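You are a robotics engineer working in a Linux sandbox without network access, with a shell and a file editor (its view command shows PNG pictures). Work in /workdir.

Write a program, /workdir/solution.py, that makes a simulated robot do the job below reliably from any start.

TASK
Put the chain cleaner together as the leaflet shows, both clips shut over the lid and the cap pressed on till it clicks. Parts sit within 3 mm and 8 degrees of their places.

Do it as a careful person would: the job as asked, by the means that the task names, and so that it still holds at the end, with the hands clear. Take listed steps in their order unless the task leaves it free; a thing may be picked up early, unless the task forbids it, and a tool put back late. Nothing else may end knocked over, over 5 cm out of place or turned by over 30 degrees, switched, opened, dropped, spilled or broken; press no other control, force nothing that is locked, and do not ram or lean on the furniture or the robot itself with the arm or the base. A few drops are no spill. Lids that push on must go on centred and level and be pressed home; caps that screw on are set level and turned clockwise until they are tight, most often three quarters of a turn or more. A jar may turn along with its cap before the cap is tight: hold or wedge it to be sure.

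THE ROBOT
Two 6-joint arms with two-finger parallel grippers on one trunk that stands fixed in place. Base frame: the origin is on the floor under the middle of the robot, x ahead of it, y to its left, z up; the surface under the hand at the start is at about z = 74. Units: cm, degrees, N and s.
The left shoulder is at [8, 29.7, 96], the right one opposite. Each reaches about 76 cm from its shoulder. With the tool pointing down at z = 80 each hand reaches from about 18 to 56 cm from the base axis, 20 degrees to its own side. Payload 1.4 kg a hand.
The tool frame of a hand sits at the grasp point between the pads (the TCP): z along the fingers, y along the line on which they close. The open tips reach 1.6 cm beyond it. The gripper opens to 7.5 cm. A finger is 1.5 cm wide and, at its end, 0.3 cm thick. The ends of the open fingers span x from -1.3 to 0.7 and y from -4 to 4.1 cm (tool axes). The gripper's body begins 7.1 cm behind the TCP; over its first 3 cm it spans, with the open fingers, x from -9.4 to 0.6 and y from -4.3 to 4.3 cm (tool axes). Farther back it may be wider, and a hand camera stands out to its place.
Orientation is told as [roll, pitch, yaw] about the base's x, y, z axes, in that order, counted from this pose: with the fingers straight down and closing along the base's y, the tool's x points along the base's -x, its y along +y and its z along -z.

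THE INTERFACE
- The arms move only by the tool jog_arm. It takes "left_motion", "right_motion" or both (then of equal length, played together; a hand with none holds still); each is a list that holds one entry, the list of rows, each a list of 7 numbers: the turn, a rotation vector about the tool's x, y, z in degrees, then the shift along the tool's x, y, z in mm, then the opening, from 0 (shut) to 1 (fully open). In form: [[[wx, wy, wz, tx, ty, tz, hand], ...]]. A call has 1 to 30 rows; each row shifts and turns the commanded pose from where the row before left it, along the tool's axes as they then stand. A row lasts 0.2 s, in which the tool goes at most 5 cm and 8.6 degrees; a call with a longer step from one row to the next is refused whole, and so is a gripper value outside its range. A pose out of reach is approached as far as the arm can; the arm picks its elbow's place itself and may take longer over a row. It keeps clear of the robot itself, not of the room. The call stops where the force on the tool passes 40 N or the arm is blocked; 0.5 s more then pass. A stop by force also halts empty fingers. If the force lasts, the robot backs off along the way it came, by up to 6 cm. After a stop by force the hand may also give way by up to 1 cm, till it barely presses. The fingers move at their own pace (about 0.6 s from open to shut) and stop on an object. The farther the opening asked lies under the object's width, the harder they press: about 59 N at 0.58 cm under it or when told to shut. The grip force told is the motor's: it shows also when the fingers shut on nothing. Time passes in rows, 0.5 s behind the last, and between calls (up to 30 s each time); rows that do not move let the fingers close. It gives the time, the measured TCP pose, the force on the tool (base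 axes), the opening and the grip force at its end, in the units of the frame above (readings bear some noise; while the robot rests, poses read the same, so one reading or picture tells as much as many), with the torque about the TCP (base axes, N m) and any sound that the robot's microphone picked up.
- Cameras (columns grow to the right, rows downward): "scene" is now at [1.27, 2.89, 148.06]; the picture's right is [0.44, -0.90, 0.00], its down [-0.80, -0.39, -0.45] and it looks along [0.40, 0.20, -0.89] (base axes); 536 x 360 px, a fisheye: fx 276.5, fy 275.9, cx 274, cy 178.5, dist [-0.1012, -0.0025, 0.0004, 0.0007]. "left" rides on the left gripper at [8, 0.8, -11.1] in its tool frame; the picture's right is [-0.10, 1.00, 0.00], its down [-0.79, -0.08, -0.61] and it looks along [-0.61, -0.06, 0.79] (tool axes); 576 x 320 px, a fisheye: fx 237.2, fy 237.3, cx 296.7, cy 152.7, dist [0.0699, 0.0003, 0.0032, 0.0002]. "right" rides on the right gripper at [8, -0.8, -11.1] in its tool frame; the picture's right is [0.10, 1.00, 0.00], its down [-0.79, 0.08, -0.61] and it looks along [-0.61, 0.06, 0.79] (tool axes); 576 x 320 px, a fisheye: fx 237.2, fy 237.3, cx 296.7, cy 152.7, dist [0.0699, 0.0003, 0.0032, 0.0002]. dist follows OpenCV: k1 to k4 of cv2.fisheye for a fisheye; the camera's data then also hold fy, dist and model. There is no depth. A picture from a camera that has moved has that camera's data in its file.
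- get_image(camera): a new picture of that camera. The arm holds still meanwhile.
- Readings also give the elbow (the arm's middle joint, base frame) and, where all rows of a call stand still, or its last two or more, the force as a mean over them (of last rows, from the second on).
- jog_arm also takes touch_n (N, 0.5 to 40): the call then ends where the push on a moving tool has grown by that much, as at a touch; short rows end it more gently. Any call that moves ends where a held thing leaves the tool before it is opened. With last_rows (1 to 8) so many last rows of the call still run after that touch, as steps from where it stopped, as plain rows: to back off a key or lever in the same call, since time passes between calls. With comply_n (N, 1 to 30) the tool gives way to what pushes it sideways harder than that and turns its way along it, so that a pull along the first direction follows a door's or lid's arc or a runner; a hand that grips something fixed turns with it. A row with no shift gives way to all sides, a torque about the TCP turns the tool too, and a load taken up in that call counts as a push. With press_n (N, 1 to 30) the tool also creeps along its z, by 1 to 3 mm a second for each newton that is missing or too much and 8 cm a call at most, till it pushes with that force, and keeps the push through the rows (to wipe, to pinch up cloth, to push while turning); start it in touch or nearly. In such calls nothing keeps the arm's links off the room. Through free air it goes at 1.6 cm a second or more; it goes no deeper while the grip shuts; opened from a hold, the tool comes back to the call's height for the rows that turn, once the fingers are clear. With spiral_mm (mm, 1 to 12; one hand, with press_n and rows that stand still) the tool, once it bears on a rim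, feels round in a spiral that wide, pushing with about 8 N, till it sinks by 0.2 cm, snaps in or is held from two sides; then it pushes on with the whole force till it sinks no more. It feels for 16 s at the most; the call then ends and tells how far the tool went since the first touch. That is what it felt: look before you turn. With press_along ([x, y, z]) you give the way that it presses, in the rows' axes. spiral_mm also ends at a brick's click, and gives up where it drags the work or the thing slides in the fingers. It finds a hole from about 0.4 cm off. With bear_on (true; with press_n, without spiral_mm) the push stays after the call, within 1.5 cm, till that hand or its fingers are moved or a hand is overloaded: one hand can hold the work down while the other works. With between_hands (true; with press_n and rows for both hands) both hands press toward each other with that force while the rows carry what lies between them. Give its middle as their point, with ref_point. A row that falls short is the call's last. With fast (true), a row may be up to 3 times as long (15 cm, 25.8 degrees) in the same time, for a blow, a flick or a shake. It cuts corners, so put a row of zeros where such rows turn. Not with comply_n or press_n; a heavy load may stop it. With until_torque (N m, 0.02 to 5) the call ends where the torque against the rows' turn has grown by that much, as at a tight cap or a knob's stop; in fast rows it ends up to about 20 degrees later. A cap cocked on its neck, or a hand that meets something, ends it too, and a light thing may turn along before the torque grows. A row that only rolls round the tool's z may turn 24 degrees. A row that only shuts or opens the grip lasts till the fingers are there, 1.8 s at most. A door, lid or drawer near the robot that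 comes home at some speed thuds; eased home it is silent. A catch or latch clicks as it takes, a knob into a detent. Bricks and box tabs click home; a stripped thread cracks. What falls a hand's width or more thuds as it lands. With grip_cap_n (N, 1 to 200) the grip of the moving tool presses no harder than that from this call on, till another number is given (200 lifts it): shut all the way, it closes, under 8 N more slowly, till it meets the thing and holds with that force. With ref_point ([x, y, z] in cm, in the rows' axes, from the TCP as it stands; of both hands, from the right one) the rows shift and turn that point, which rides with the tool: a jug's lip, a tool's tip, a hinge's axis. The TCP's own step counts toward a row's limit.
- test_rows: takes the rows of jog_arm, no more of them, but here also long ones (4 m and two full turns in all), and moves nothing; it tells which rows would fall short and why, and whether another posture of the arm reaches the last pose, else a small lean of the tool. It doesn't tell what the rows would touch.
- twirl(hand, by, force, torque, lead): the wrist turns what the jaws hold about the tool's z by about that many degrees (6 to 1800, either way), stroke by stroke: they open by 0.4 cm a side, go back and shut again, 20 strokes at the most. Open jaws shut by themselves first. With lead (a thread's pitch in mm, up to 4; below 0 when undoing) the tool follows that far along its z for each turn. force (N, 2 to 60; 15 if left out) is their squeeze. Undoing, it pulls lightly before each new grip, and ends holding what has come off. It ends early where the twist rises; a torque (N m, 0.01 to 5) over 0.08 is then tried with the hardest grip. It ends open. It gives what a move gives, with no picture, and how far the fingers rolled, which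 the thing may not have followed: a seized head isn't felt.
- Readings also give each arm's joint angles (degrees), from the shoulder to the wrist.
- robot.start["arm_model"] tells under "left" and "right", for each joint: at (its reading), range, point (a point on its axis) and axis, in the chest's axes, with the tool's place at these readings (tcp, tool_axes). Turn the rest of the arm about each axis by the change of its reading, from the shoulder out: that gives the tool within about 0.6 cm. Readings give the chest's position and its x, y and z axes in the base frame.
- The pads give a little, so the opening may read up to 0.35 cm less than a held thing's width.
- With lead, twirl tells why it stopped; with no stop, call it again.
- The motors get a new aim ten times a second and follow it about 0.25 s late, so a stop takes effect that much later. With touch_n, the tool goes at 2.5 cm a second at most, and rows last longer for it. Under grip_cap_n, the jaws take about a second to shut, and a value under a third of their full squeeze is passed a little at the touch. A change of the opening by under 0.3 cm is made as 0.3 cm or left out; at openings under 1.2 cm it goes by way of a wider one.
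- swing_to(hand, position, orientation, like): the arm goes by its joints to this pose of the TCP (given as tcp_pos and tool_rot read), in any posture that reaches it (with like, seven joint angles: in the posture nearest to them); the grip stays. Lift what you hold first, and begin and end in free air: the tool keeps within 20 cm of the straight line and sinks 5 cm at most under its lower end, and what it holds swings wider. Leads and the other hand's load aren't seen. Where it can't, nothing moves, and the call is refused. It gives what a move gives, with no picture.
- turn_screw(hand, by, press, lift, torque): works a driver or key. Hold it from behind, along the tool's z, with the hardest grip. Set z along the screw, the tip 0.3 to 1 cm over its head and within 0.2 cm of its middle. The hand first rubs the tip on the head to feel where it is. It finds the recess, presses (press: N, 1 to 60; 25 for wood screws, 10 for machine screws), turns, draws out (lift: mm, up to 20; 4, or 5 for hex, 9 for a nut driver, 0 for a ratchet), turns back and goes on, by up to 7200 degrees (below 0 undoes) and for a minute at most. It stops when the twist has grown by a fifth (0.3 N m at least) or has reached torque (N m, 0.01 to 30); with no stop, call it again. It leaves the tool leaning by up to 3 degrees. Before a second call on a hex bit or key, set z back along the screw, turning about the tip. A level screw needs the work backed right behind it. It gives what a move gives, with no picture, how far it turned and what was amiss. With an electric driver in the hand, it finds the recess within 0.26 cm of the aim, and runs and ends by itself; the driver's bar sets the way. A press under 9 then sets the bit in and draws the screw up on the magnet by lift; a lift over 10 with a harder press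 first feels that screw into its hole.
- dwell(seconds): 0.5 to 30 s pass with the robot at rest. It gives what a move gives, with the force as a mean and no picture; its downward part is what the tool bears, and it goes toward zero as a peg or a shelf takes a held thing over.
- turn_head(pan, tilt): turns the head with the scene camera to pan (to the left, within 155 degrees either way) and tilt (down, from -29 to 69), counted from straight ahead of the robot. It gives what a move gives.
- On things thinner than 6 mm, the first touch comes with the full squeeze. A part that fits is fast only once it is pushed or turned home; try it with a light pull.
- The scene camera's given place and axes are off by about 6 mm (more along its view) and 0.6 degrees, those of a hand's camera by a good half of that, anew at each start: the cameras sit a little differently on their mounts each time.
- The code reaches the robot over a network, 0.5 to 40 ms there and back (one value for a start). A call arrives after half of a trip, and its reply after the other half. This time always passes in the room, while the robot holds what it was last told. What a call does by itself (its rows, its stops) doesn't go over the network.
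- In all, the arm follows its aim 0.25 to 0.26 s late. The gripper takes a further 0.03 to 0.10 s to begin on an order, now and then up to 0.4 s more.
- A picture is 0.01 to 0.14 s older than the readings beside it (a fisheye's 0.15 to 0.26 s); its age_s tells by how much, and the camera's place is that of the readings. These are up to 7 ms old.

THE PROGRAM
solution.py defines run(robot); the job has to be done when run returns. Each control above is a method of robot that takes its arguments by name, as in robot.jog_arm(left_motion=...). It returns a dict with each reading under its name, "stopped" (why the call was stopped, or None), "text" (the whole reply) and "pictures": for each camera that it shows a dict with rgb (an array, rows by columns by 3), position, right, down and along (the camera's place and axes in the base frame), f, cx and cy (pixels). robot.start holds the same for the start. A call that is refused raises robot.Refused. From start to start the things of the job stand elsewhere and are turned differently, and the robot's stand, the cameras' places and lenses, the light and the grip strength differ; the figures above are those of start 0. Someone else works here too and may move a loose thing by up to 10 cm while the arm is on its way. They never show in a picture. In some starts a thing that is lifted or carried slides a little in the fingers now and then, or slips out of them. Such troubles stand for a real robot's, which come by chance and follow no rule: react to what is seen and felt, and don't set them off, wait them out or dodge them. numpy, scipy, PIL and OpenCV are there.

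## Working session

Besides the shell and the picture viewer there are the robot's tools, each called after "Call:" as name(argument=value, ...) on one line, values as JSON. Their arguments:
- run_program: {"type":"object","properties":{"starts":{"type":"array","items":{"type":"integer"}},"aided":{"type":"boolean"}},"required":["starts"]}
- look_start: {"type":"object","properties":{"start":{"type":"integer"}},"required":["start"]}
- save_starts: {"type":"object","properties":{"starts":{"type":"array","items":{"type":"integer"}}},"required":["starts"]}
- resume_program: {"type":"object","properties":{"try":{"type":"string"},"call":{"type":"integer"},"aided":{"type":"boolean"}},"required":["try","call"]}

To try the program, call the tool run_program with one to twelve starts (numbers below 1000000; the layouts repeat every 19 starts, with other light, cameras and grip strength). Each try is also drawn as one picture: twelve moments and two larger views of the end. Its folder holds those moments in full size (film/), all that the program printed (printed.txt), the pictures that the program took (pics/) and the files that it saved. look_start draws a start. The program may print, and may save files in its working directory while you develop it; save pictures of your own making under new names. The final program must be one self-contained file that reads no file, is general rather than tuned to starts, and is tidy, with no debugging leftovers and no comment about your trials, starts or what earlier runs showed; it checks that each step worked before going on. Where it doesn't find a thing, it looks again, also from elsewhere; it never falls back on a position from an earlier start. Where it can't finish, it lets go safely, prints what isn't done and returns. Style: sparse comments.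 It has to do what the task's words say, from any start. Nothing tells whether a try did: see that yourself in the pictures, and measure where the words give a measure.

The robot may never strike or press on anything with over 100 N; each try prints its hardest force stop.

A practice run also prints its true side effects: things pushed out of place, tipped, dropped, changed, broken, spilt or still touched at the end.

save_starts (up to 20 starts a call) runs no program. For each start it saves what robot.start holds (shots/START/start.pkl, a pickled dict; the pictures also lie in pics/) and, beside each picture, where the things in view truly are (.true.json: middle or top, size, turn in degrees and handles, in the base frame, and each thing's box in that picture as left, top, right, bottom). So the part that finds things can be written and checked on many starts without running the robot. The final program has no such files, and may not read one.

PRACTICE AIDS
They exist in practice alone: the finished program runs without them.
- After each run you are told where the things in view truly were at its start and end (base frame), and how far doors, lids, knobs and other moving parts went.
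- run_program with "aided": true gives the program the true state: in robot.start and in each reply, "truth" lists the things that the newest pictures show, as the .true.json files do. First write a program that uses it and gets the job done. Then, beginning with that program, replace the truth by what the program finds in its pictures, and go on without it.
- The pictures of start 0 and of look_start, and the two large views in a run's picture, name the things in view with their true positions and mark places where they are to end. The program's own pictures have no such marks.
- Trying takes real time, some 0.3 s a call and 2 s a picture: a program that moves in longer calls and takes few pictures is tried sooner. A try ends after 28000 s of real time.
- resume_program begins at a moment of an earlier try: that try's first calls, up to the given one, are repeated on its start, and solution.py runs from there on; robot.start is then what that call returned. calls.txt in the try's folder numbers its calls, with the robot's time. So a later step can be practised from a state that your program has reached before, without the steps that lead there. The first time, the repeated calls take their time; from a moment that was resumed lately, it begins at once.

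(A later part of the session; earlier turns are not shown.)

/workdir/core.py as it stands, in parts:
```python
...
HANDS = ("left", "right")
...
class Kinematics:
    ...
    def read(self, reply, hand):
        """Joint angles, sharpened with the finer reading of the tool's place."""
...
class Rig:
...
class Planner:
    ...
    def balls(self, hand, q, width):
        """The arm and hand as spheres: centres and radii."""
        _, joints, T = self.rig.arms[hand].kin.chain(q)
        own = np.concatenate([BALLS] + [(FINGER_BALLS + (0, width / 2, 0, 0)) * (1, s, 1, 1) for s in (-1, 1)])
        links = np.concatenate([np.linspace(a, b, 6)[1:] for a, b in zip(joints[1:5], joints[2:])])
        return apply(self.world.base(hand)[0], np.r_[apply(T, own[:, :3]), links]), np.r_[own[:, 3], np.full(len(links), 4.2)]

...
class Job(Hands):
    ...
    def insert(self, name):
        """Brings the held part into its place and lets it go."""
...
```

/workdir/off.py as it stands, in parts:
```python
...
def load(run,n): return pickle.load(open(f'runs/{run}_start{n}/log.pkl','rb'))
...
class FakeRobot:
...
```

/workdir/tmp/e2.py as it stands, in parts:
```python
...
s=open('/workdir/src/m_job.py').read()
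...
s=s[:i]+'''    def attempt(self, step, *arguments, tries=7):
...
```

Call:
run_program(starts=[1,2,4,5,6,7,8,9,10,11,12,13], aided=true)

```text
start 1: the program ran to its end; ended at 174 s after 101 calls; force stops 0; side effects: cc magnet is still touched; picture: runs/028_start1/film.png
truly, at the start (base frame, cm): blue cleaner tub middle [41.3, 4.5, 76.4], turned -72.0 degrees; round magnet middle [47.4, 11.3, 75.1], turned -45.0 degrees; yellow sponge middle [76.6, 20.2, 76.7], turned 49.0 degrees; brush wheel middle [38.8, 41.4, 75.6], turned 32.0 degrees; paddle wheel middle [47.9, 18.5, 75.6], turned 114.0 degrees; brush wheel middle [40.5, 27.7, 75.6], turned -17.0 degrees; clear cleaner lid middle [60.0, 9.4, 75.8], turned -47.0 degrees; black handle middle [22.6, 27.0, 75.1], turned 180.0 degrees; orange filler cap middle [46.8, -8.4, 74.6], turned -160.0 degrees; front orange clip middle [38.8, 2.8, 77.6], turned to 80.0 degrees (shut 0.0, open 80.0); back orange clip middle [46.4, 5.3, 77.6], turned to 80.0 degrees (shut 0.0, open 80.0); scrap tray middle [25.7, 41.0, 75.1], turned -45.0 degrees; new seal middle [17.1, 44.7, 74.5], turned -45.0 degrees; leaflet middle [61.1, 41.4, 87.3], turned -42.0 degrees; worn seal middle [22.8, 50.4, 74.5], turned -45.0 degrees; twenty-one tooth sprocket middle [55.5, -21.7, 77.7], turned -62.0 degrees
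truly, at the end (base frame, cm): blue cleaner tub middle [34.7, 18.2, 76.4], turned -21.0 degrees; round magnet middle [39.5, 14.1, 79.2], turned 161.0 degrees; yellow sponge middle [76.6, 20.2, 76.7], turned 49.0 degrees; brush wheel middle [38.8, 41.4, 75.6], turned 32.0 degrees; paddle wheel middle [47.9, 18.5, 75.6], turned 114.0 degrees; brush wheel middle [40.5, 27.7, 75.6], turned -17.0 degrees; clear cleaner lid middle [60.0, 9.4, 75.8], turned -47.0 degrees; black handle middle [22.6, 27.0, 75.1], turned 180.0 degrees; orange filler cap middle [46.8, -8.4, 74.6], turned -160.0 degrees; front orange clip middle [34.5, 15.2, 77.6], turned to 80.1 degrees (shut 0.0, open 80.0); back orange clip middle [37.3, 22.6, 77.6], turned to 80.1 degrees (shut 0.0, open 80.0); twenty-one tooth sprocket middle [55.5, -21.7, 77.7], turned -62.0 degrees; scrap tray middle [25.7, 41.0, 75.1], turned -45.0 degrees; sixteen tooth sprocket middle [63.3, -13.6, 77.7], turned -74.0 degrees; leaflet middle [61.1, 41.4, 87.3], turned -42.0 degrees; thirteen tooth sprocket middle [70.5, -7.6, 77.7], turned -67.0 degrees
truly, parts that move: front orange clip turns from 0 (shut) to 80 (open) degrees: 80 at the start, 80 to 80.1 on the way, 80.1 at the end; back orange clip turns from 0 (shut) to 80 (open) degrees: 80 at the start, 80 to 80.1 on the way, 80.1 at the end

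start 2: the program ran to its end; ended at 401 s after 212 calls; force stops 0; side effects: none; picture: runs/028_start2/film.png
truly, at the start (base frame, cm): blue cleaner tub middle [47.9, 12.6, 76.4], turned -102.0 degrees; round magnet middle [46.9, -7.2, 75.1], turned -11.0 degrees; yellow sponge middle [51.0, -11.8, 76.7], turned 169.0 degrees; brush wheel middle [46.9, 25.2, 75.6], turned -42.0 degrees; paddle wheel middle [64.4, 31.5, 75.6], turned 179.0 degrees; brush wheel middle [58.2, 14.2, 75.6], turned 90.0 degrees; clear cleaner lid middle [57.3, -7.0, 75.8], turned -89.0 degrees; black handle middle [60.3, 5.4, 75.1], turned 98.0 degrees; seventeen tooth sprocket middle [28.3, -41.2, 77.7], turned -68.0 degrees; blue spacer middle [27.3, -50.7, 77.1], turned -90.0 degrees; fourteen tooth sprocket middle [38.5, -39.6, 77.7], turned -74.0 degrees; blue spacer middle [33.7, -50.7, 77.1], turned -90.0 degrees; nineteen tooth sprocket middle [28.5, -31.0, 77.7], turned -104.0 degrees; blue spacer middle [40.1, -50.7, 77.1], turned -90.0 degrees; front orange clip middle [44.9, 12.4, 77.6], turned to 80.0 degrees (shut 0.0, open 80.0); fifteen tooth sprocket middle [39.1, -29.4, 77.7], turned -83.0 degrees
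truly, at the end (base frame, cm): blue cleaner tub middle [34.4, 18.7, 76.4], turned -18.0 degrees; round magnet middle [40.8, 34.0, 75.1], turned 24.0 degrees; yellow sponge middle [51.0, -11.8, 76.7], turned 169.0 degrees; brush wheel middle [46.9, 25.2, 75.6], turned -42.0 degrees; paddle wheel middle [64.4, 31.5, 75.6], turned 179.0 degrees; brush wheel middle [58.2, 14.2, 75.6], turned 90.0 degrees; clear cleaner lid middle [57.3, -7.0, 75.8], turned -89.0 degrees; black handle middle [60.3, 5.4, 75.1], turned 98.0 degrees; orange filler cap middle [63.6, 0.5, 74.6], turned -71.0 degrees; seventeen tooth sprocket middle [28.3, -41.2, 77.7], turned -68.0 degrees; blue spacer middle [27.3, -50.7, 77.1], turned -90.0 degrees; nineteen tooth sprocket middle [28.5, -31.0, 77.7], turned -104.0 degrees; blue spacer middle [33.7, -50.7, 77.1], turned -90.0 degrees; fourteen tooth sprocket middle [38.5, -39.6, 77.7], turned -74.0 degrees; blue spacer middle [40.1, -50.7, 77.1], turned -90.0 degrees; spacer board middle [33.7, -57.0, 75.7], turned -90.0 degrees
truly, parts that move: front orange clip turns from 0 (shut) to 80 (open) degrees: 80 at the start, 80 to 80.3 on the way, 80.3 at the end; back orange clip turns from 0 (shut) to 80 (open) degrees: 80 at the start, 80 to 80.7 on the way, 80.7 at the end

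start 4: the program ran to its end; ended at 3744 s after 2124 calls; force stops 0; side effects: none; picture: runs/028_start4/film.png
truly, at the start (base frame, cm): blue cleaner tub middle [55.2, 32.0, 76.4], turned -112.0 degrees; round magnet middle [43.4, 17.2, 75.1], turned -96.0 degrees; yellow sponge middle [38.6, 14.2, 76.7], turned 91.0 degrees; paddle wheel middle [51.4, 11.8, 75.6], turned -33.0 degrees; brush wheel middle [37.2, 39.5, 75.6], turned 131.0 degrees; clear cleaner lid middle [60.8, 10.0, 75.8], turned 80.0 degrees; black handle middle [41.0, 32.0, 75.1], turned 94.0 degrees; orange filler cap middle [62.7, -5.1, 74.6], turned 130.0 degrees; twenty-one tooth sprocket middle [28.9, -9.6, 77.7], turned -107.0 degrees; sixteen tooth sprocket middle [40.1, -9.4, 77.7], turned -119.0 degrees; nineteen tooth sprocket middle [28.5, -21.0, 77.7], turned -104.0 degrees; fifteen tooth sprocket middle [39.1, -19.4, 77.7], turned -83.0 degrees; sprocket board middle [38.7, -20.0, 76.0], turned -90.0 degrees; thirteen tooth sprocket middle [49.5, -10.2, 77.7], turned -112.0 degrees; front orange clip middle [52.2, 32.2, 77.6], turned to 80.0 degrees (shut 0.0, open 80.0); twelve tooth sprocket middle [48.7, -19.8, 77.7], turned -121.0 degrees
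truly, at the end (base frame, cm): blue cleaner tub middle [36.4, 19.1, 76.4], turned -21.0 degrees; yellow sponge middle [42.5, 17.9, 77.1], turned 159.0 degrees; brush wheel middle [32.1, 21.8, 78.1], turned -21.0 degrees; clear cleaner lid middle [36.8, 20.1, 80.0], turned 159.0 degrees; black handle middle [30.4, 15.4, 75.3], turned -21.0 degrees; blue spacer middle [27.3, -40.7, 77.1], turned -90.0 degrees; blue spacer middle [33.7, -40.7, 77.1], turned -90.0 degrees; seventeen tooth sprocket middle [28.3, -31.2, 77.7], turned -68.0 degrees; spacer board middle [33.7, -47.0, 75.7], turned -90.0 degrees; blue spacer middle [40.1, -40.7, 77.1], turned -90.0 degrees; fourteen tooth sprocket middle [38.5, -29.6, 77.7], turned -74.0 degrees; nineteen tooth sprocket middle [28.5, -21.0, 77.7], turned -104.0 degrees; fifteen tooth sprocket middle [39.1, -19.4, 77.7], turned -83.0 degrees; eleven tooth sprocket middle [47.9, -29.2, 77.7], turned -106.0 degrees; sprocket board middle [38.7, -20.0, 76.0], turned -90.0 degrees; scrap tray middle [52.2, 55.8, 75.1], turned -90.0 degrees
truly, parts that move: front orange clip turns from 0 (shut) to 80 (open) degrees: 80 at the start, -0 to 82.9 on the way, 0 at the end; back orange clip turns from 0 (shut) to 80 (open) degrees: 80 at the start, 0 to 82.7 on the way, 0.1 at the end

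start 5: the program ran to its end; ended at 1653 s after 969 calls; force stops 0; side effects: none; picture: runs/028_start5/film.png
truly, at the start (base frame, cm): blue cleaner tub middle [53.1, 7.5, 76.4], turned 166.0 degrees; round magnet middle [58.9, -11.3, 75.1], turned -148.0 degrees; yellow sponge middle [55.9, -2.5, 76.7], turned 148.0 degrees; brush wheel middle [45.5, -2.9, 75.6], turned -119.0 degrees; paddle wheel middle [39.8, 3.9, 75.6], turned -178.0 degrees; brush wheel middle [39.0, 20.8, 75.6], turned 177.0 degrees; clear cleaner lid middle [31.1, -9.4, 75.8], turned 53.0 degrees; black handle middle [48.8, 22.4, 75.1], turned -30.0 degrees; orange filler cap middle [40.9, 12.6, 74.6], turned -45.0 degrees; seventeen tooth sprocket middle [23.3, -46.2, 77.7], turned -68.0 degrees; fourteen tooth sprocket middle [33.5, -44.6, 77.7], turned -74.0 degrees; nineteen tooth sprocket middle [23.5, -36.0, 77.7], turned -104.0 degrees; blue spacer middle [28.7, -55.7, 77.1], turned -90.0 degrees; blue spacer middle [22.3, -55.7, 77.1], turned -90.0 degrees; fifteen tooth sprocket middle [34.1, -34.4, 77.7], turned -83.0 degrees; blue spacer middle [35.1, -55.7, 77.1], turned -90.0 degrees
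truly, at the end (base frame, cm): blue cleaner tub middle [36.4, 22.8, 76.4], turned -12.0 degrees; round magnet middle [41.4, 19.5, 75.5], turned -174.0 degrees; yellow sponge middle [42.7, 22.5, 77.1], turned 168.0 degrees; brush wheel middle [31.7, 24.9, 78.1], turned 168.0 degrees; paddle wheel middle [35.5, 24.1, 78.1], turned 168.0 degrees; brush wheel middle [39.4, 23.3, 78.1], turned 168.0 degrees; clear cleaner lid middle [36.6, 23.9, 80.0], turned 168.0 degrees; black handle middle [31.1, 18.2, 75.3], turned -12.0 degrees; orange filler cap middle [36.6, 23.9, 81.8], turned -29.0 degrees; seventeen tooth sprocket middle [23.3, -46.2, 77.7], turned -68.0 degrees; nineteen tooth sprocket middle [23.5, -36.0, 77.7], turned -104.0 degrees; blue spacer middle [22.3, -55.7, 77.1], turned -90.0 degrees; fourteen tooth sprocket middle [33.5, -44.6, 77.7], turned -74.0 degrees; blue spacer middle [28.7, -55.7, 77.1], turned -90.0 degrees; fifteen tooth sprocket middle [34.1, -34.4, 77.7], turned -83.0 degrees; blue spacer middle [35.1, -55.7, 77.1], turned -90.0 degrees
truly, parts that move: back orange clip turns from 0 (shut) to 80 (open) degrees: 80 at the start, -0 to 82.2 on the way, 0 at the end; front orange clip turns from 0 (shut) to 80 (open) degrees: 80 at the start, -0 to 82.5 on the way, 0 at the end

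start 6: the program ran to its end; ended at 796 s after 473 calls; force stops 0; side effects: cc handle is still touched; picture: runs/028_start6/film.png
truly, at the start (base frame, cm): blue cleaner tub middle [34.2, 16.2, 76.4], turned 18.0 degrees; round magnet middle [28.5, 5.0, 75.1], turned 82.0 degrees; yellow sponge middle [55.9, 1.6, 76.7], turned 162.0 degrees; brush wheel middle [58.7, 18.0, 75.6], turned -52.0 degrees; paddle wheel middle [45.2, 2.3, 75.6], turned -16.0 degrees; brush wheel middle [36.4, 30.8, 75.6], turned -4.0 degrees; clear cleaner lid middle [53.8, -7.3, 75.8], turned 0.0 degrees; black handle middle [45.6, 23.3, 75.1], turned -3.0 degrees; orange filler cap middle [36.4, 7.6, 74.6], turned -137.0 degrees; fourteen tooth sprocket middle [33.5, -44.6, 77.7], turned -74.0 degrees; seventeen tooth sprocket middle [23.3, -46.2, 77.7], turned -68.0 degrees; nineteen tooth sprocket middle [23.5, -36.0, 77.7], turned -104.0 degrees; back orange clip middle [33.5, 21.3, 77.6], turned to 80.0 degrees (shut 0.0, open 80.0); fifteen tooth sprocket middle [34.1, -34.4, 77.7], turned -83.0 degrees; blue spacer middle [28.7, -55.7, 77.1], turned -90.0 degrees; front orange clip middle [35.9, 13.7, 77.6], turned to 80.0 degrees (shut 0.0, open 80.0)
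truly, at the end (base frame, cm): blue cleaner tub middle [34.6, 18.4, 76.4], turned -21.0 degrees; round magnet middle [39.0, 14.5, 75.5], turned 2.0 degrees; yellow sponge middle [40.8, 17.3, 77.1], turned -21.0 degrees; brush wheel middle [37.6, 18.5, 78.1], turned -21.0 degrees; paddle wheel middle [34.1, 19.9, 78.1], turned -21.0 degrees; brush wheel middle [30.4, 21.2, 78.1], turned -21.0 degrees; clear cleaner lid middle [53.8, -7.3, 75.8], turned 0.0 degrees; black handle middle [29.5, 13.9, 79.4], turned -18.0 degrees; orange filler cap middle [36.4, 7.6, 74.6], turned -137.0 degrees; front orange clip middle [34.4, 15.4, 77.5], turned to 86.8 degrees (shut 0.0, open 80.0); back orange clip middle [37.2, 22.9, 77.5], turned to 86.4 degrees (shut 0.0, open 80.0); scrap tray middle [47.2, 40.8, 75.1], turned -90.0 degrees; sixteen tooth sprocket middle [35.1, -24.4, 77.7], turned -119.0 degrees; thirteen tooth sprocket middle [44.5, -25.2, 77.7], turned -112.0 degrees; leaflet middle [74.3, 12.2, 87.3], turned -92.0 degrees; twenty-one tooth sprocket middle [23.9, -24.6, 77.7], turned -107.0 degrees
truly, parts that move: back orange clip turns from 0 (shut) to 80 (open) degrees: 80 at the start, 80 to 86.4 on the way, 86.4 at the end; front orange clip turns from 0 (shut) to 80 (open) degrees: 80 at the start, 80 to 86.8 on the way, 86.8 at the end

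start 7: the program ran to its end; ended at 1211 s after 716 calls; force stops 0; side effects: none; picture: runs/028_start7/film.png
truly, at the start (base frame, cm): blue cleaner tub middle [45.2, 4.7, 76.4], turned 102.0 degrees; round magnet middle [39.9, 15.4, 75.1], turned -165.0 degrees; yellow sponge middle [41.0, -8.0, 76.7], turned 75.0 degrees; brush wheel middle [26.4, 12.1, 75.6], turned -150.0 degrees; paddle wheel middle [37.5, 42.9, 75.6], turned 81.0 degrees; brush wheel middle [34.9, 20.1, 75.6], turned -96.0 degrees; clear cleaner lid middle [59.2, 10.5, 75.8], turned -21.0 degrees; black handle middle [43.4, 26.1, 75.1], turned 96.0 degrees; scrap tray middle [25.7, 41.0, 75.1], turned -45.0 degrees; back orange clip middle [40.0, 4.5, 77.6], turned to 80.0 degrees (shut 0.0, open 80.0); front orange clip middle [47.8, 6.1, 77.6], turned to 80.0 degrees (shut 0.0, open 80.0); new seal middle [17.1, 44.7, 74.5], turned -45.0 degrees; worn seal middle [22.8, 50.4, 74.5], turned -45.0 degrees; twenty-one tooth sprocket middle [55.5, -21.7, 77.7], turned -62.0 degrees; nineteen tooth sprocket middle [63.3, -30.0, 77.7], turned -59.0 degrees; leaflet middle [68.3, 32.2, 87.3], turned -37.0 degrees
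truly, at the end (base frame, cm): blue cleaner tub middle [36.1, 24.9, 76.4], turned -9.0 degrees; round magnet middle [41.2, 21.9, 75.5], turned 125.0 degrees; yellow sponge middle [42.4, 25.2, 76.9], turned 171.0 degrees; brush wheel middle [39.0, 25.6, 78.1], turned 171.0 degrees; paddle wheel middle [35.1, 26.2, 78.1], turned -9.0 degrees; brush wheel middle [31.4, 26.9, 78.1], turned -9.0 degrees; clear cleaner lid middle [31.2, 4.1, 75.8], turned -29.0 degrees; black handle middle [31.0, 20.1, 75.3], turned -10.0 degrees; orange filler cap middle [67.7, 3.4, 74.6], turned -136.0 degrees; worn seal middle [22.8, 50.4, 74.5], turned -45.0 degrees; scrap tray middle [25.7, 41.0, 75.1], turned -45.0 degrees; leaflet middle [29.7, 72.9, 87.3], turned -45.0 degrees; front orange clip middle [36.5, 21.9, 77.6], turned to 81.4 degrees (shut 0.0, open 80.0)
truly, parts that move: back orange clip turns from 0 (shut) to 80 (open) degrees: 80 at the start, 80 to 81.6 on the way, 81.6 at the end; front orange clip turns from 0 (shut) to 80 (open) degrees: 80 at the start, 80 to 81.4 on the way, 81.4 at the end

start 8: the program ran to its end; ended at 1542 s after 884 calls; force stops 0; side effects: none; picture: runs/028_start8/film.png
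truly, at the start (base frame, cm): blue cleaner tub middle [43.7, 22.6, 76.4], turned 37.0 degrees; round magnet middle [48.9, 37.8, 75.1], turned 29.0 degrees; yellow sponge middle [31.4, 20.9, 76.7], turned -167.0 degrees; brush wheel middle [36.6, 42.3, 75.6], turned -109.0 degrees; paddle wheel middle [60.0, 34.0, 75.6], turned 136.0 degrees; brush wheel middle [61.9, 23.0, 75.6], turned 24.0 degrees; clear cleaner lid middle [54.5, 5.5, 75.8], turned 83.0 degrees; black handle middle [58.2, 16.9, 75.1], turned -93.0 degrees; orange filler cap middle [63.6, 8.7, 74.6], turned -144.0 degrees; twenty-one tooth sprocket middle [28.9, -9.6, 77.7], turned -107.0 degrees; back orange clip middle [41.3, 27.2, 77.6], turned to 80.0 degrees (shut 0.0, open 80.0); sixteen tooth sprocket middle [40.1, -9.4, 77.7], turned -119.0 degrees; front orange clip middle [46.1, 20.8, 77.6], turned to 80.0 degrees (shut 0.0, open 80.0); nineteen tooth sprocket middle [28.5, -21.0, 77.7], turned -104.0 degrees; fifteen tooth sprocket middle [39.1, -19.4, 77.7], turned -83.0 degrees; sprocket board middle [38.7, -20.0, 76.0], turned -90.0 degrees
truly, at the end (base frame, cm): blue cleaner tub middle [34.1, 18.8, 76.4], turned -20.0 degrees; round magnet middle [38.5, 14.9, 75.5], turned -40.0 degrees; yellow sponge middle [40.2, 17.7, 77.1], turned 160.0 degrees; brush wheel middle [37.1, 18.9, 78.1], turned 160.0 degrees; paddle wheel middle [33.4, 20.3, 78.1], turned 160.0 degrees; brush wheel middle [29.8, 21.6, 78.1], turned -20.0 degrees; clear cleaner lid middle [34.5, 19.9, 80.0], turned -21.0 degrees; black handle middle [28.1, 15.1, 75.3], turned -21.0 degrees; orange filler cap middle [34.5, 19.9, 81.8], turned -148.0 degrees; blue spacer middle [27.3, -40.7, 77.1], turned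 -90.0 degrees; blue spacer middle [33.7, -40.7, 77.1], turned -90.0 degrees; seventeen tooth sprocket middle [28.3, -31.2, 77.7], turned -68.0 degrees; spacer board middle [33.7, -47.0, 75.7], turned -90.0 degrees; blue spacer middle [40.1, -40.7, 77.1], turned -90.0 degrees; fourteen tooth sprocket middle [38.5, -29.6, 77.7], turned -74.0 degrees; nineteen tooth sprocket middle [28.5, -21.0, 77.7], turned -104.0 degrees
truly, parts that move: back orange clip turns from 0 (shut) to 80 (open) degrees: 80 at the start, 0 to 81.4 on the way, 0 at the end; front orange clip turns from 0 (shut) to 80 (open) degrees: 80 at the start, -0 to 81.4 on the way, 0 at the end

start 9: the program ran to its end; ended at 1318 s after 753 calls; force stops 0; side effects: none; picture: runs/028_start9/film.png
truly, at the start (base frame, cm): blue cleaner tub middle [49.6, 12.7, 76.4], turned 2.0 degrees; round magnet middle [57.0, -6.3, 75.1], turned -21.0 degrees; yellow sponge middle [39.0, 22.1, 76.7], turned -114.0 degrees; brush wheel middle [69.7, 25.5, 75.6], turned -2.0 degrees; paddle wheel middle [49.0, -9.7, 75.6], turned 146.0 degrees; brush wheel middle [65.7, 12.4, 75.6], turned 68.0 degrees; clear cleaner lid middle [68.9, -2.9, 75.8], turned -94.0 degrees; black handle middle [49.6, 29.9, 75.1], turned -98.0 degrees; orange filler cap middle [60.7, -18.0, 74.6], turned -96.0 degrees; twenty-one tooth sprocket middle [33.9, -24.6, 77.7], turned -107.0 degrees; sixteen tooth sprocket middle [45.1, -24.4, 77.7], turned -119.0 degrees; nineteen tooth sprocket middle [33.5, -36.0, 77.7], turned -104.0 degrees; fifteen tooth sprocket middle [44.1, -34.4, 77.7], turned -83.0 degrees; thirteen tooth sprocket middle [54.5, -25.2, 77.7], turned -112.0 degrees; front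 orange clip middle [50.5, 9.8, 77.6], turned to 80.0 degrees (shut 0.0, open 80.0); sprocket board middle [43.7, -35.0, 76.0], turned -90.0 degrees
truly, at the end (base frame, cm): blue cleaner tub middle [36.3, 12.9, 76.4], turned -27.0 degrees; round magnet middle [40.3, 8.5, 75.5], turned -77.0 degrees; yellow sponge middle [42.3, 11.1, 77.1], turned 153.0 degrees; brush wheel middle [32.4, 16.2, 78.1], turned -27.0 degrees; paddle wheel middle [35.9, 14.4, 78.1], turned 153.0 degrees; brush wheel middle [39.4, 12.6, 78.1], turned 153.0 degrees; clear cleaner lid middle [36.9, 13.9, 80.0], turned -27.0 degrees; black handle middle [30.0, 9.9, 75.3], turned -27.0 degrees; orange filler cap middle [36.9, 13.9, 81.8], turned -79.0 degrees; seventeen tooth sprocket middle [33.3, -46.2, 77.7], turned -68.0 degrees; nineteen tooth sprocket middle [33.5, -36.0, 77.7], turned -104.0 degrees; blue spacer middle [32.3, -55.7, 77.1], turned -90.0 degrees; blue spacer middle [38.7, -55.7, 77.1], turned -90.0 degrees; fourteen tooth sprocket middle [43.5, -44.6, 77.7], turned -74.0 degrees; twenty-one tooth sprocket middle [33.9, -24.6, 77.7], turned -107.0 degrees; fifteen tooth sprocket middle [44.1, -34.4, 77.7], turned -83.0 degrees
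truly, parts that move: front orange clip turns from 0 (shut) to 80 (open) degrees: 80 at the start, -0 to 80.9 on the way, 0 at the end; back orange clip turns from 0 (shut) to 80 (open) degrees: 80 at the start, -0 to 80.7 on the way, 0 at the end

start 10: the program ran to its end; ended at 1855 s after 1074 calls; force stops 0; side effects: none; picture: runs/028_start10/film.png
truly, at the start (base frame, cm): blue cleaner tub middle [52.5, 26.0, 76.4], turned 153.0 degrees; round magnet middle [49.9, 13.2, 75.1], turned 53.0 degrees; yellow sponge middle [41.6, -4.2, 76.7], turned 53.0 degrees; brush wheel middle [44.6, 10.3, 75.6], turned 7.0 degrees; paddle wheel middle [27.8, 7.8, 75.6], turned -83.0 degrees; brush wheel middle [60.3, 4.8, 75.6], turned -97.0 degrees; clear cleaner lid middle [70.2, 8.2, 75.8], turned -41.0 degrees; black handle middle [37.9, 30.3, 75.1], turned 153.0 degrees; orange filler cap middle [46.9, -13.3, 74.6], turned -49.0 degrees; back orange clip middle [49.4, 21.8, 77.6], turned to 80.0 degrees (shut 0.0, open 80.0); scrap tray middle [25.7, 41.0, 75.1], turned -45.0 degrees; front orange clip middle [53.0, 28.9, 77.6], turned to 80.0 degrees (shut 0.0, open 80.0); new seal middle [17.1, 44.7, 74.5], turned -45.0 degrees; worn seal middle [22.8, 50.4, 74.5], turned -45.0 degrees; twenty-one tooth sprocket middle [55.5, -21.7, 77.7], turned -62.0 degrees; leaflet middle [64.8, 40.6, 87.3], turned -43.0 degrees
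truly, at the end (base frame, cm): blue cleaner tub middle [34.5, 18.9, 76.4], turned -19.0 degrees; round magnet middle [38.9, 15.1, 75.5], turned -109.0 degrees; yellow sponge middle [40.5, 18.1, 77.1], turned -19.0 degrees; brush wheel middle [30.1, 21.5, 78.1], turned -20.0 degrees; paddle wheel middle [33.8, 20.3, 78.1], turned -19.0 degrees; brush wheel middle [37.5, 19.0, 78.1], turned 161.0 degrees; clear cleaner lid middle [34.8, 19.9, 80.0], turned -19.0 degrees; black handle middle [28.6, 15.0, 75.3], turned -19.0 degrees; orange filler cap middle [34.8, 19.9, 81.8], turned 7.0 degrees; worn seal middle [22.8, 50.4, 74.5], turned -45.0 degrees; scrap tray middle [25.7, 41.0, 75.1], turned -45.0 degrees; leaflet middle [29.7, 72.9, 87.3], turned -45.0 degrees; back orange clip middle [36.5, 22.2, 78.7], turned to 0.0 degrees (shut 0.0, open 80.0); front orange clip middle [34.8, 17.1, 78.7], turned to 0.0 degrees (shut 0.0, open 80.0)
truly, parts that move: back orange clip turns from 0 (shut) to 80 (open) degrees: 80 at the start, 0 to 83.9 on the way, 0 at the end; front orange clip turns from 0 (shut) to 80 (open) degrees: 80 at the start, -0 to 83.9 on the way, 0 at the end

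start 11: the program ran to its end; ended at 1622 s after 991 calls; force stops 0; side effects: none; picture: runs/028_start11/film.png
truly, at the start (base frame, cm): blue cleaner tub middle [51.0, 8.8, 76.4], turned 80.0 degrees; round magnet middle [41.9, -1.0, 75.1], turned -62.0 degrees; yellow sponge middle [30.5, 14.0, 76.7], turned 75.0 degrees; brush wheel middle [39.6, 28.6, 75.6], turned 177.0 degrees; paddle wheel middle [62.5, 15.6, 75.6], turned 162.0 degrees; brush wheel middle [57.6, -9.8, 75.6], turned -15.0 degrees; clear cleaner lid middle [37.1, -12.0, 75.8], turned 14.0 degrees; black handle middle [47.3, 28.8, 75.1], turned -149.0 degrees; orange filler cap middle [48.3, -13.6, 74.6], turned -113.0 degrees; sixteen tooth sprocket middle [35.1, -24.4, 77.7], turned -119.0 degrees; twenty-one tooth sprocket middle [23.9, -24.6, 77.7], turned -107.0 degrees; back orange clip middle [46.1, 10.5, 77.6], turned to 80.0 degrees (shut 0.0, open 80.0); thirteen tooth sprocket middle [44.5, -25.2, 77.7], turned -112.0 degrees; fifteen tooth sprocket middle [34.1, -34.4, 77.7], turned -83.0 degrees; nineteen tooth sprocket middle [23.5, -36.0, 77.7], turned -104.0 degrees; front orange clip middle [54.0, 9.2, 77.6], turned to 80.0 degrees (shut 0.0, open 80.0)
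truly, at the end (base frame, cm): blue cleaner tub middle [36.2, 18.3, 76.4], turned -23.0 degrees; round magnet middle [40.4, 14.2, 75.5], turned 159.0 degrees; yellow sponge middle [42.3, 16.9, 77.1], turned 157.0 degrees; brush wheel middle [32.0, 21.3, 78.1], turned 158.0 degrees; paddle wheel middle [35.6, 19.8, 78.1], turned 158.0 degrees; brush wheel middle [39.2, 18.3, 78.1], turned -23.0 degrees; clear cleaner lid middle [36.6, 19.3, 80.1], turned -23.0 degrees; black handle middle [30.1, 14.8, 75.3], turned -23.0 degrees; orange filler cap middle [36.6, 19.3, 81.8], turned -27.0 degrees; seventeen tooth sprocket middle [23.3, -46.2, 77.7], turned -68.0 degrees; nineteen tooth sprocket middle [23.5, -36.0, 77.7], turned -104.0 degrees; blue spacer middle [22.3, -55.7, 77.1], turned -90.0 degrees; fourteen tooth sprocket middle [33.5, -44.6, 77.7], turned -74.0 degrees; blue spacer middle [28.7, -55.7, 77.1], turned -90.0 degrees; fifteen tooth sprocket middle [34.1, -34.4, 77.7], turned -83.0 degrees; blue spacer middle [35.1, -55.7, 77.1], turned -90.0 degrees
truly, parts that move: back orange clip turns from 0 (shut) to 80 (open) degrees: 80 at the start, 0 to 83.4 on the way, 0 at the end; front orange clip turns from 0 (shut) to 80 (open) degrees: 80 at the start, -0 to 83.5 on the way, 0 at the end

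start 12: the program ran to its end; ended at 2755 s after 1520 calls; force stops 2, the hardest at 47 N; side effects: none; picture: runs/028_start12/film.png
truly, at the start (base frame, cm): blue cleaner tub middle [47.9, -5.1, 76.4], turned -97.0 degrees; round magnet middle [45.6, -16.3, 75.1], turned 14.0 degrees; yellow sponge middle [56.0, 0.0, 76.7], turned -42.0 degrees; brush wheel middle [29.5, -3.6, 75.6], turned -150.0 degrees; paddle wheel middle [47.9, 15.0, 75.6], turned -22.0 degrees; brush wheel middle [38.2, 2.0, 75.6], turned 122.0 degrees; clear cleaner lid middle [54.2, -27.7, 75.8], turned -99.0 degrees; black handle middle [54.4, 14.8, 75.1], turned 6.0 degrees; orange filler cap middle [44.9, -22.5, 74.6], turned 19.0 degrees; front orange clip middle [45.0, -5.6, 77.6], turned to 80.0 degrees (shut 0.0, open 80.0); sixteen tooth sprocket middle [35.1, -39.4, 77.7], turned -119.0 degrees; twenty-one tooth sprocket middle [23.9, -39.6, 77.7], turned -107.0 degrees; thirteen tooth sprocket middle [44.5, -40.2, 77.7], turned -112.0 degrees; scrap tray middle [47.2, 25.8, 75.1], turned -90.0 degrees; fifteen tooth sprocket middle [34.1, -49.4, 77.7], turned -83.0 degrees; new seal middle [43.7, 34.5, 74.5], turned -90.0 degrees
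truly, at the end (base frame, cm): blue cleaner tub middle [35.8, 15.7, 76.4], turned -21.0 degrees; round magnet middle [34.0, 50.4, 75.1], turned 12.0 degrees; yellow sponge middle [56.0, 0.0, 76.7], turned -42.0 degrees; brush wheel middle [29.5, -3.6, 75.6], turned -150.0 degrees; paddle wheel middle [47.9, 15.0, 75.6], turned -22.0 degrees; brush wheel middle [35.8, 37.9, 75.6], turned -150.0 degrees; clear cleaner lid middle [54.2, -27.7, 75.8], turned -99.0 degrees; black handle middle [54.4, 14.8, 75.1], turned 6.0 degrees; orange filler cap middle [44.9, -22.5, 74.6], turned 19.0 degrees; twenty-one tooth sprocket middle [23.9, -39.6, 77.7], turned -107.0 degrees; nineteen tooth sprocket middle [23.5, -51.0, 77.7], turned -104.0 degrees; fifteen tooth sprocket middle [34.1, -49.4, 77.7], turned -83.0 degrees; sixteen tooth sprocket middle [35.1, -39.4, 77.7], turned -119.0 degrees; seventeen tooth sprocket middle [23.3, -61.2, 77.7], turned -68.0 degrees; sprocket board middle [33.7, -50.0, 76.0], turned -90.0 degrees; fourteen tooth sprocket middle [33.5, -59.6, 77.7], turned -74.0 degrees
truly, parts that move: front orange clip turns from 0 (shut) to 80 (open) degrees: 80 at the start, 80 to 82.1 on the way, 82.1 at the end; back orange clip turns from 0 (shut) to 80 (open) degrees: 80 at the start, 80 to 81.9 on the way, 81.9 at the end

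start 13: the program ran to its end; ended at 1253 s after 730 calls; force stops 0; side effects: none; picture: runs/028_start13/film.png
truly, at the start (base frame, cm): blue cleaner tub middle [44.1, 18.9, 76.4], turned 97.0 degrees; round magnet middle [62.0, 5.6, 75.1], turned -118.0 degrees; yellow sponge middle [46.1, -9.6, 76.7], turned 161.0 degrees; brush wheel middle [62.4, 38.3, 75.6], turned 162.0 degrees; paddle wheel middle [62.2, 21.3, 75.6], turned 86.0 degrees; brush wheel middle [45.8, -0.6, 75.6], turned -149.0 degrees; clear cleaner lid middle [55.1, -2.8, 75.8], turned 97.0 degrees; black handle middle [52.7, 28.0, 75.1], turned -4.0 degrees; orange filler cap middle [39.7, -1.0, 74.6], turned -141.0 degrees; seventeen tooth sprocket middle [28.3, -41.2, 77.7], turned -68.0 degrees; blue spacer middle [27.3, -50.7, 77.1], turned -90.0 degrees; fourteen tooth sprocket middle [38.5, -39.6, 77.7], turned -74.0 degrees; blue spacer middle [33.7, -50.7, 77.1], turned -90.0 degrees; nineteen tooth sprocket middle [28.5, -31.0, 77.7], turned -104.0 degrees; blue spacer middle [40.1, -50.7, 77.1], turned -90.0 degrees; fifteen tooth sprocket middle [39.1, -29.4, 77.7], turned -83.0 degrees
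truly, at the end (base frame, cm): blue cleaner tub middle [36.6, 18.9, 76.4], turned -58.0 degrees; yellow sponge middle [46.1, -9.6, 76.7], turned 161.0 degrees; brush wheel middle [62.4, 38.3, 75.6], turned 162.0 degrees; paddle wheel middle [62.2, 21.3, 75.6], turned 86.0 degrees; brush wheel middle [45.8, -0.6, 75.6], turned -149.0 degrees; clear cleaner lid middle [55.1, -2.8, 75.8], turned 97.0 degrees; black handle middle [52.7, 28.0, 75.1], turned -4.0 degrees; orange filler cap middle [39.7, -1.0, 74.6], turned -141.0 degrees; seventeen tooth sprocket middle [28.3, -41.2, 77.7], turned -68.0 degrees; blue spacer middle [27.3, -50.7, 77.1], turned -90.0 degrees; blue spacer middle [33.7, -50.7, 77.1], turned -90.0 degrees; nineteen tooth sprocket middle [28.5, -31.0, 77.7], turned -104.0 degrees; fourteen tooth sprocket middle [38.5, -39.6, 77.7], turned -74.0 degrees; blue spacer middle [40.1, -50.7, 77.1], turned -90.0 degrees; spacer board middle [33.7, -57.0, 75.7], turned -90.0 degrees; fifteen tooth sprocket middle [39.1, -29.4, 77.7], turned -83.0 degrees
truly, parts that move: front orange clip turns from 0 (shut) to 80 (open) degrees: 80 at the start, 80 to 92.5 on the way, 92.5 at the end; back orange clip turns from 0 (shut) to 80 (open) degrees: 80 at the start, 80 to 86 on the way, 86 at the end
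```

```bash
cd /workdir; for s in 1 2 4 5 6 7 8 9 10 11 12 13; do echo "== $s: $(tail -1 runs/028_start$s/log.txt)"; grep -a "FAILED\|NOT DONE\|ALL DONE\|Error\|STEP.* 0$" runs/028_start$s/log.txt | sed 's/STEP fit (//; s/,) 0//; s/  FAILED the/ !/; s/STEP //' | cut -c1-90 | tr '\n' ' '; echo; done; tail -12 runs/028_start1/log.txt
```

```text
== 1: cpu 34 wall 260 calls 101
prepare () 0 'magnet'  ! right arm stopped: out of reach  ! left arm stopped: out of reach  ! left arm stopped: out of reach  ! left arm stopped: out of reach  ! left arm stopped: out of reach  ! left arm stopped: out of reach  ! left arm stopped: out of reach withdraw () 0  ! left arm stopped: out of reach  ! left arm stopped: out of reach  ! left arm stopped: out of reach 
== 2: cpu 58 wall 473 calls 212
prepare () 0 'magnet'  ! left arm stopped: out of reach  ! right arm stopped: out of reach  ! left arm stopped: out of reach  ! right arm stopped: out of reach  ! left arm stopped: out of reach  ! right arm stopped: out of reach  ! left arm stopped: out of reach withdraw () 0  ! right arm stopped: out of reach NOT DONE ['magnet', 'sponge', 'brush 1', 'paddle', 'brush 2', 'handle', 'lid', 'back clip' 
== 4: cpu 338 wall 4231 calls 2124
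prepare () 0 'magnet' 'sponge' 'brush 1' 'paddle' 'brush 2' 'handle' 'lid'  ! left arm stopped: stopped in row 9 (left hand): the held thing left the tool; the comma  ! lid does not go in  ! lid does not go in  ! lid does not go in  ! lid does not go in  ! lid does not go in shut_clip (1 shut_clip (-1 'cap'  ! cap does not go in  ! cap does not go in  ! cap does not go in  ! cap is not in its place  ! cap was not found  ! cap was not found  ! cap was not found withdraw () 0 NOT DONE ['cap'] the cap was not found 
== 5: cpu 208 wall 1957 calls 955
prepare () 0 'magnet'  ! magnet has moved  ! magnet jams 'sponge'  ! left arm stopped: stopped in row 2 (left hand): the held thing left the tool; the comma 'brush 1' 'paddle' 'brush 2' 'handle' 'lid'  ! lid does not go in  ! lid does not go in  ! lid is not in the fingers  ! left arm stopped: stopped in row 1 (left hand): the held thing left the tool; the comma shut_clip (1 shut_clip (-1 'cap' withdraw () 0 ALL DONE 
== 6: cpu 118 wall 885 calls 473
prepare () 0 'magnet'  ! handle has moved  ! left arm stopped: stopped in row 5 (left hand): the held thing left the tool; the comma  ! tub has slipped 'sponge'  ! left arm stopped: stopped in row 1 (left hand): the held thing left the tool; the comma  ! sponge has moved 'brush 1' 'paddle' 'brush 2' 'handle'  ! handle does not go in  ! left arm stopped: out of reach  ! left arm stopped: out of reach  ! left arm stopped: out of reach  ! left arm stopped: out of reach  ! left arm stopped: out of reach  ! left arm stopped: out of reach withdraw () 0  ! left arm stopped: out of reach  ! left arm stopped: out of reach  ! left arm stopped: out of reach 
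== 7: cpu 155 wall 1420 calls 716
prepare () 0 'magnet' 'sponge'  ! left arm stopped: stopped in row 1 (left hand): the held thing left the tool; the comma 'brush 1' 'paddle' 'brush 2' 'handle' 'lid'  ! lid is not in the fingers  ! lid is not in the fingers  ! lid is not in the fingers  ! lid does not go in  ! lid is not in the fingers  ! lid is not in the fingers  ! lid is not in the fingers withdraw () 0 NOT DONE ['lid', 'back clip', 'front clip', 'cap'] the lid is not in the fingers 
== 8: cpu 180 wall 1613 calls 884
prepare () 0 'magnet' 'sponge' 'brush 1'  ! brush 1 has moved 'paddle' 'brush 2' 'handle'  ! handle does not go in  ! handle does not go in 'lid'  ! lid is not in the fingers  ! lid is not in the fingers  ! lid is not in the fingers  ! lid is not in the fingers  ! lid is not in the fingers  ! left arm stopped: stopped in row 3 (left hand): the held thing left the tool; the comma shut_clip (1 shut_clip (-1 'cap' withdraw () 0 ALL DONE 
== 9: cpu 163 wall 1376 calls 753
prepare () 0 'magnet' 'sponge' 'brush 1' 'paddle' 'brush 2' 'handle'  ! right arm stopped: out of reach  ! left arm stopped: out of reach 'lid'  ! right hand cannot reach there shut_clip (1 shut_clip (-1 'cap' withdraw () 0 ALL DONE 
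== 10: cpu 212 wall 1999 calls 1074
prepare () 0 'magnet'  ! handle is not where it was  ! magnet does not go in 'sponge' 'brush 1' 'paddle'  ! paddle jams 'brush 2' 'handle' 'lid'  ! lid does not go in shut_clip (1 shut_clip (-1 'cap' withdraw () 0 ALL DONE 
== 11: cpu 166 wall 1810 calls 991
prepare () 0 'magnet'  ! magnet does not go in 'sponge' 'brush 1' 'paddle'  ! paddle has moved 'brush 2' 'handle' 'lid'  ! lid is not in the fingers  ! lid is not in the fingers shut_clip (1 shut_clip (-1 'cap' withdraw () 0 ALL DONE 
== 12: cpu 187 wall 2342 calls 1520
prepare () 0  ! left arm stopped: stopped in row 24 (left hand): the force on the tool passed its limit  ! left arm stopped: stopped in row 13 (left hand): the force on the tool passed its limit 'magnet'  ! magnet does not go in  ! magnet does not go in  ! magnet does not go in  ! magnet does not go in  ! magnet does not go in  ! magnet does not go in  ! magnet does not go in withdraw () 0 NOT DONE ['magnet', 'sponge', 'brush 1', 'paddle', 'brush 2', 'handle', 'lid', 'back clip' 
== 13: cpu 110 wall 1506 calls 730
prepare () 0 'magnet'  ! magnet jams  ! magnet does not go in  ! magnet does not go in  ! right arm stopped: out of reach  ! left arm stopped: out of reach  ! right arm stopped: out of reach  ! tub is not where it was withdraw () 0 NOT DONE ['magnet', 'sponge', 'brush 1', 'paddle', 'brush 2', 'handle', 'lid', 'back clip' 
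    ~~~~~~~~~~~~~^^^^^^^^^^^^^^^^^^^^^^^^^^^^^^^^^^^^^^^^^^^^^^^^^^^^^^^^^^^^^^^^^^^^^^^^^^^^^^^^^^^
  File "solution.py", line 879, in line
    self.follow(hand, self.straight(hand, [self.world.pose(hand)] + goals, step), **options)
    ~~~~~~~~~~~^^^^^^^^^^^^^^^^^^^^^^^^^^^^^^^^^^^^^^^^^^^^^^^^^^^^^^^^^^^^^^^^^^^^^^^^^^^^^
  File "solution.py", line 854, in follow
    self.send(hand, aims + [aim] * 3 + [np.where(moved, command(at, arm.lag.mean(0)), aim)], opening, 1, **options)
    ~~~~~~~~~^^^^^^^^^^^^^^^^^^^^^^^^^^^^^^^^^^^^^^^^^^^^^^^^^^^^^^^^^^^^^^^^^^^^^^^^^^^^^^^^^^^^^^^^^^^^^^^^^^^^^^
  File "solution.py", line 811, in send
    raise Stopped(f"the {hand} arm stopped: {self.reply['stopped'] or 'out of reach'}")
<run_path>.Stopped: the left arm stopped: out of reach

cpu 34 wall 260 calls 101
```

```bash
cd /workdir && for s in 1 2 6 9 13; do echo "== $s"; grep -a -B3 -m3 "out of reach" runs/028_start$s/log.txt | grep -av "^      \[" | cut -c1-330; done
```

```text
== 1
      view (np.float64(5.174314305195589), array([28.2, 60.1, 67.6, 26.4, 45.2, -1.3]), array([ 22.9, 455.5,  18.4, -52.8,  12. ,  17.7]))
      route right -6.8 36 -5
   [92] jog_arm None right hand out of reach, approached as far as the arm can: row 25 (row 25: the arm would meet the other arm; short by 2.0 cm and 3.0 degrees)
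  FAILED the right arm stopped: out of reach
  <checkpoint 92 failed>
   [93] jog_arm None left hand out of reach, approached as far as the arm can: row 1 (row 1: the arm would meet the other arm; short by 1.2 cm and 1.0 degrees)
== 2
      view (np.float64(5.12678203815348), array([30.6, 64. , 55.5, 42.9, 59.2,  6. ]), array([ 22.9, 453.7,  27.7, -61.1,  12.3,  24.5]))
   [105] jog_arm None left hand out of reach, approached as far as the arm can: row 4 (row 4: the arm would meet the other arm; short by 0.5 cm and 0.0 degrees)
  FAILED the left arm stopped: out of reach
  <checkpoint 105 failed>
   [107] jog_arm None right hand out of reach, approached as far as the arm can: row 4 (row 4: the arm would meet the other arm; short by 0.5 cm and 0.0 degrees)
== 6
    HOP handle 11 1 [-0.  -0.7  0. ] [0.  0.1 1.9] -0.2
  FAILED the handle does not go in
  <checkpoint 464 failed>
   [465] jog_arm None left hand out of reach, approached as far as the arm can: row 3 (row 3: the arm would meet the other arm; short by 0.7 cm and 0.0 degrees)
  FAILED the left arm stopped: out of reach
  <checkpoint 465 failed>
   [466] jog_arm None left hand out of reach, approached as far as the arm can: row 1 (row 1: the arm would meet the other arm; short by 2.2 cm and 2.0 degrees)
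== 9
      view (np.float64(5.162426815340283), array([ 37.5,  36.5, 102.5,   7.5,  72.3,  -6.8]), array([  23.9, -261.3,   19.3,  -29.9,   20. ,   37.3]))
      route right -6.8 25 -5
   [403] jog_arm None right hand out of reach, approached as far as the arm can: row 25 (row 25: the arm would meet the other arm; short by 0.4 cm and 1.0 degrees)
  FAILED the right arm stopped: out of reach
  <checkpoint 403 failed>
   [404] jog_arm None left hand out of reach, approached as far as the arm can: row 1 (row 1: the arm would meet the other arm; short by 1.9 cm and 1.0 degrees)
== 13
  FAILED the magnet does not go in
  <checkpoint 521 failed>
      route right -6.8 39 -5
   [531] jog_arm None right hand out of reach, approached as far as the arm can: row 2 (row 2: the arm would meet the other arm; short by 1.7 cm and 0.0 degrees)
  FAILED the right arm stopped: out of reach
--
    HOP magnet 7 8 [0. 0. 0.] [ 6.1 26.9 -3.2] 22.7
   [689] jog_arm None left hand out of reach, approached as far as the arm can: row 1 (row 1: the arm would meet the other arm; short by 0.4 cm and 0.0 degrees)
```

```bash
cd /workdir && export OMP_NUM_THREADS=1 OPENBLAS_NUM_THREADS=1 && cat > tmp/t.py <<'E'
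import sys,re; sys.path.insert(0,'/workdir')
from off import *
import core
names=['lens','camarm','palm1','palm2']+[f'f{s}{i}' for s in '-+' for i in range(5)]+[f'L{k}.{i}' for k in range(1,5) for i in range(5)]
for run,n in (('028',1),('028',2),('028',6),('028',9),('028',13),('027',12),('027',19)):
    calls=[int(m.group(1)) for m in re.finditer(r'\[(\d+)\] jog_arm.*other arm',open(f'runs/{run}_start{n}/log.txt').read())]
    r=FakeRobot(n); rig=Rig(r); pl=Planner(rig,None); last=None
    for e in load(run,n):
        if e[0]=='go' and e[4] in calls:
            q={h:rig.arms[h].kin.read(e[2],h) for h in HANDS}
            if last is not None and np.abs(last-np.r_[q['left'],q['right']]).max()<4: continue
            last=np.r_[q['left'],q['right']]
            a,b=(pl.balls(h,q[h],e[2][h+'_gripper_width']) for h in HANDS)
            D=np.linalg.norm(a[0][:,None]-b[0],axis=2)-a[1][:,None]-b[1]; i,j=np.unravel_index(D.argmin(),D.shape)
            print(n,e[4],q['left'].round(),q['right'].round(),round(D.min(),1),names[i],names[j])
E
python3 tmp/t.py; python3 -c "
import pickle;s=pickle.load(open('/workdir/shots/0/start.pkl','rb'));m=s['arm_model']['left'];print({k:v for k,v in m.items()})"
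```

```text
1 92 [ 36.  36.  99.  48.  98. -74.] [29. 29. 78. 59. 65. -4.] 2.1 L3.4 f+3
2 105 [ 32.  36.  99.  52.  94. -74.] [33. 61. 59. 36. 58.  6.] 2.7 L3.4 palm1
2 110 [ 32.  32.  94.  61.  93. -75.] [32. 57. 53. 46. 58.  6.] 2.2 L3.4 palm1
2 145 [ 32.  36.  99.  52.  94. -75.] [31. 55. 65. 34. 56.  5.] 1.5 L3.4 palm1
2 147 [ 32.  32.  97.  57.  94. -75.] [31. 52. 63. 37. 56.  5.] 2.2 L3.4 palm1
2 196 [ 32.  38. 100.  48.  93. -74.] [30. 44. 89. 11. 56. 10.] 1.3 L3.4 palm1
2 198 [ 32.  33.  96.  56.  93. -74.] [30. 41. 87. 14. 56. 10.] 1.7 L3.4 palm1
6 465 [ 44.  21. 123.  38.  93. -65.] [41. 42. 93. 12. 69. 11.] 2.5 L3.4 palm2
9 403 [ 49.  22. 116.  42.  91. -71.] [ 38.  37. 101.   5.  73.  -6.] 2.9 L3.4 L3.0
13 531 [ 39.  33. 103.  43. 109. -88.] [ 66.  25. 110.   3.  91. -13.] 0.4 L2.2 L3.4
13 689 [ 39.  33. 107.  36. 100. -94.] [ 50.  16. 133.  -5.  62. -58.] 1.5 f-4 f-1
13 691 [ 40.  31. 106.  43.  95. -94.] [ 50.  14. 132.  -4.  62. -58.] -0.7 f-4 f-1
12 836 [ 20.  29. 100.  52.  90.   0.] [52. 45. 86. 48. 88.  7.] 2.1 palm1 L3.4
19 458 [ 43.  19. 125.  34.  95. -69.] [43. 24. 92. 64. 90. 41.] 2.0 L3.4 f+2
{'at': [10.0, 5.74, 0.0, 89.39, 84.02, 89.97, 9.68], 'range': [[-148.0, 173.0], [-88.0, 118.0], [0.0, 0.0], [2.0, 175.0], [-88.0, 88.0], [2.0, 178.0], [-118.0, 118.0]], 'point': [[6.0, 30.0, -4.09], [7.97, 29.65, 0.0], [7.97, 29.65, 0.0], [10.57, 29.19, 26.27], [35.13, 24.86, 30.05], [39.13, 24.16, 22.71], [35.29, 24.83, 19.12]], 'axis': [[0.0, 0.0, -1.0], [0.1737, 0.9848, 0.0], [0.0, 0.0, 0.0], [0.1737, 0.9848, 0.0], [0.1737, 0.9848, 0.0], [0.9847, -0.1736, 0.0148], [-0.0145, 0.0031, 0.9999]], 'slides': [False, False, False, False, False, False, False], 'tcp': [31.08, 24.82, 5.96], 'tool_axes': [[-0.9999, 0.0055, -0.0145], [0.0056, 1.0, -0.003], [0.0145, -0.0031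, -0.9999]]}
```

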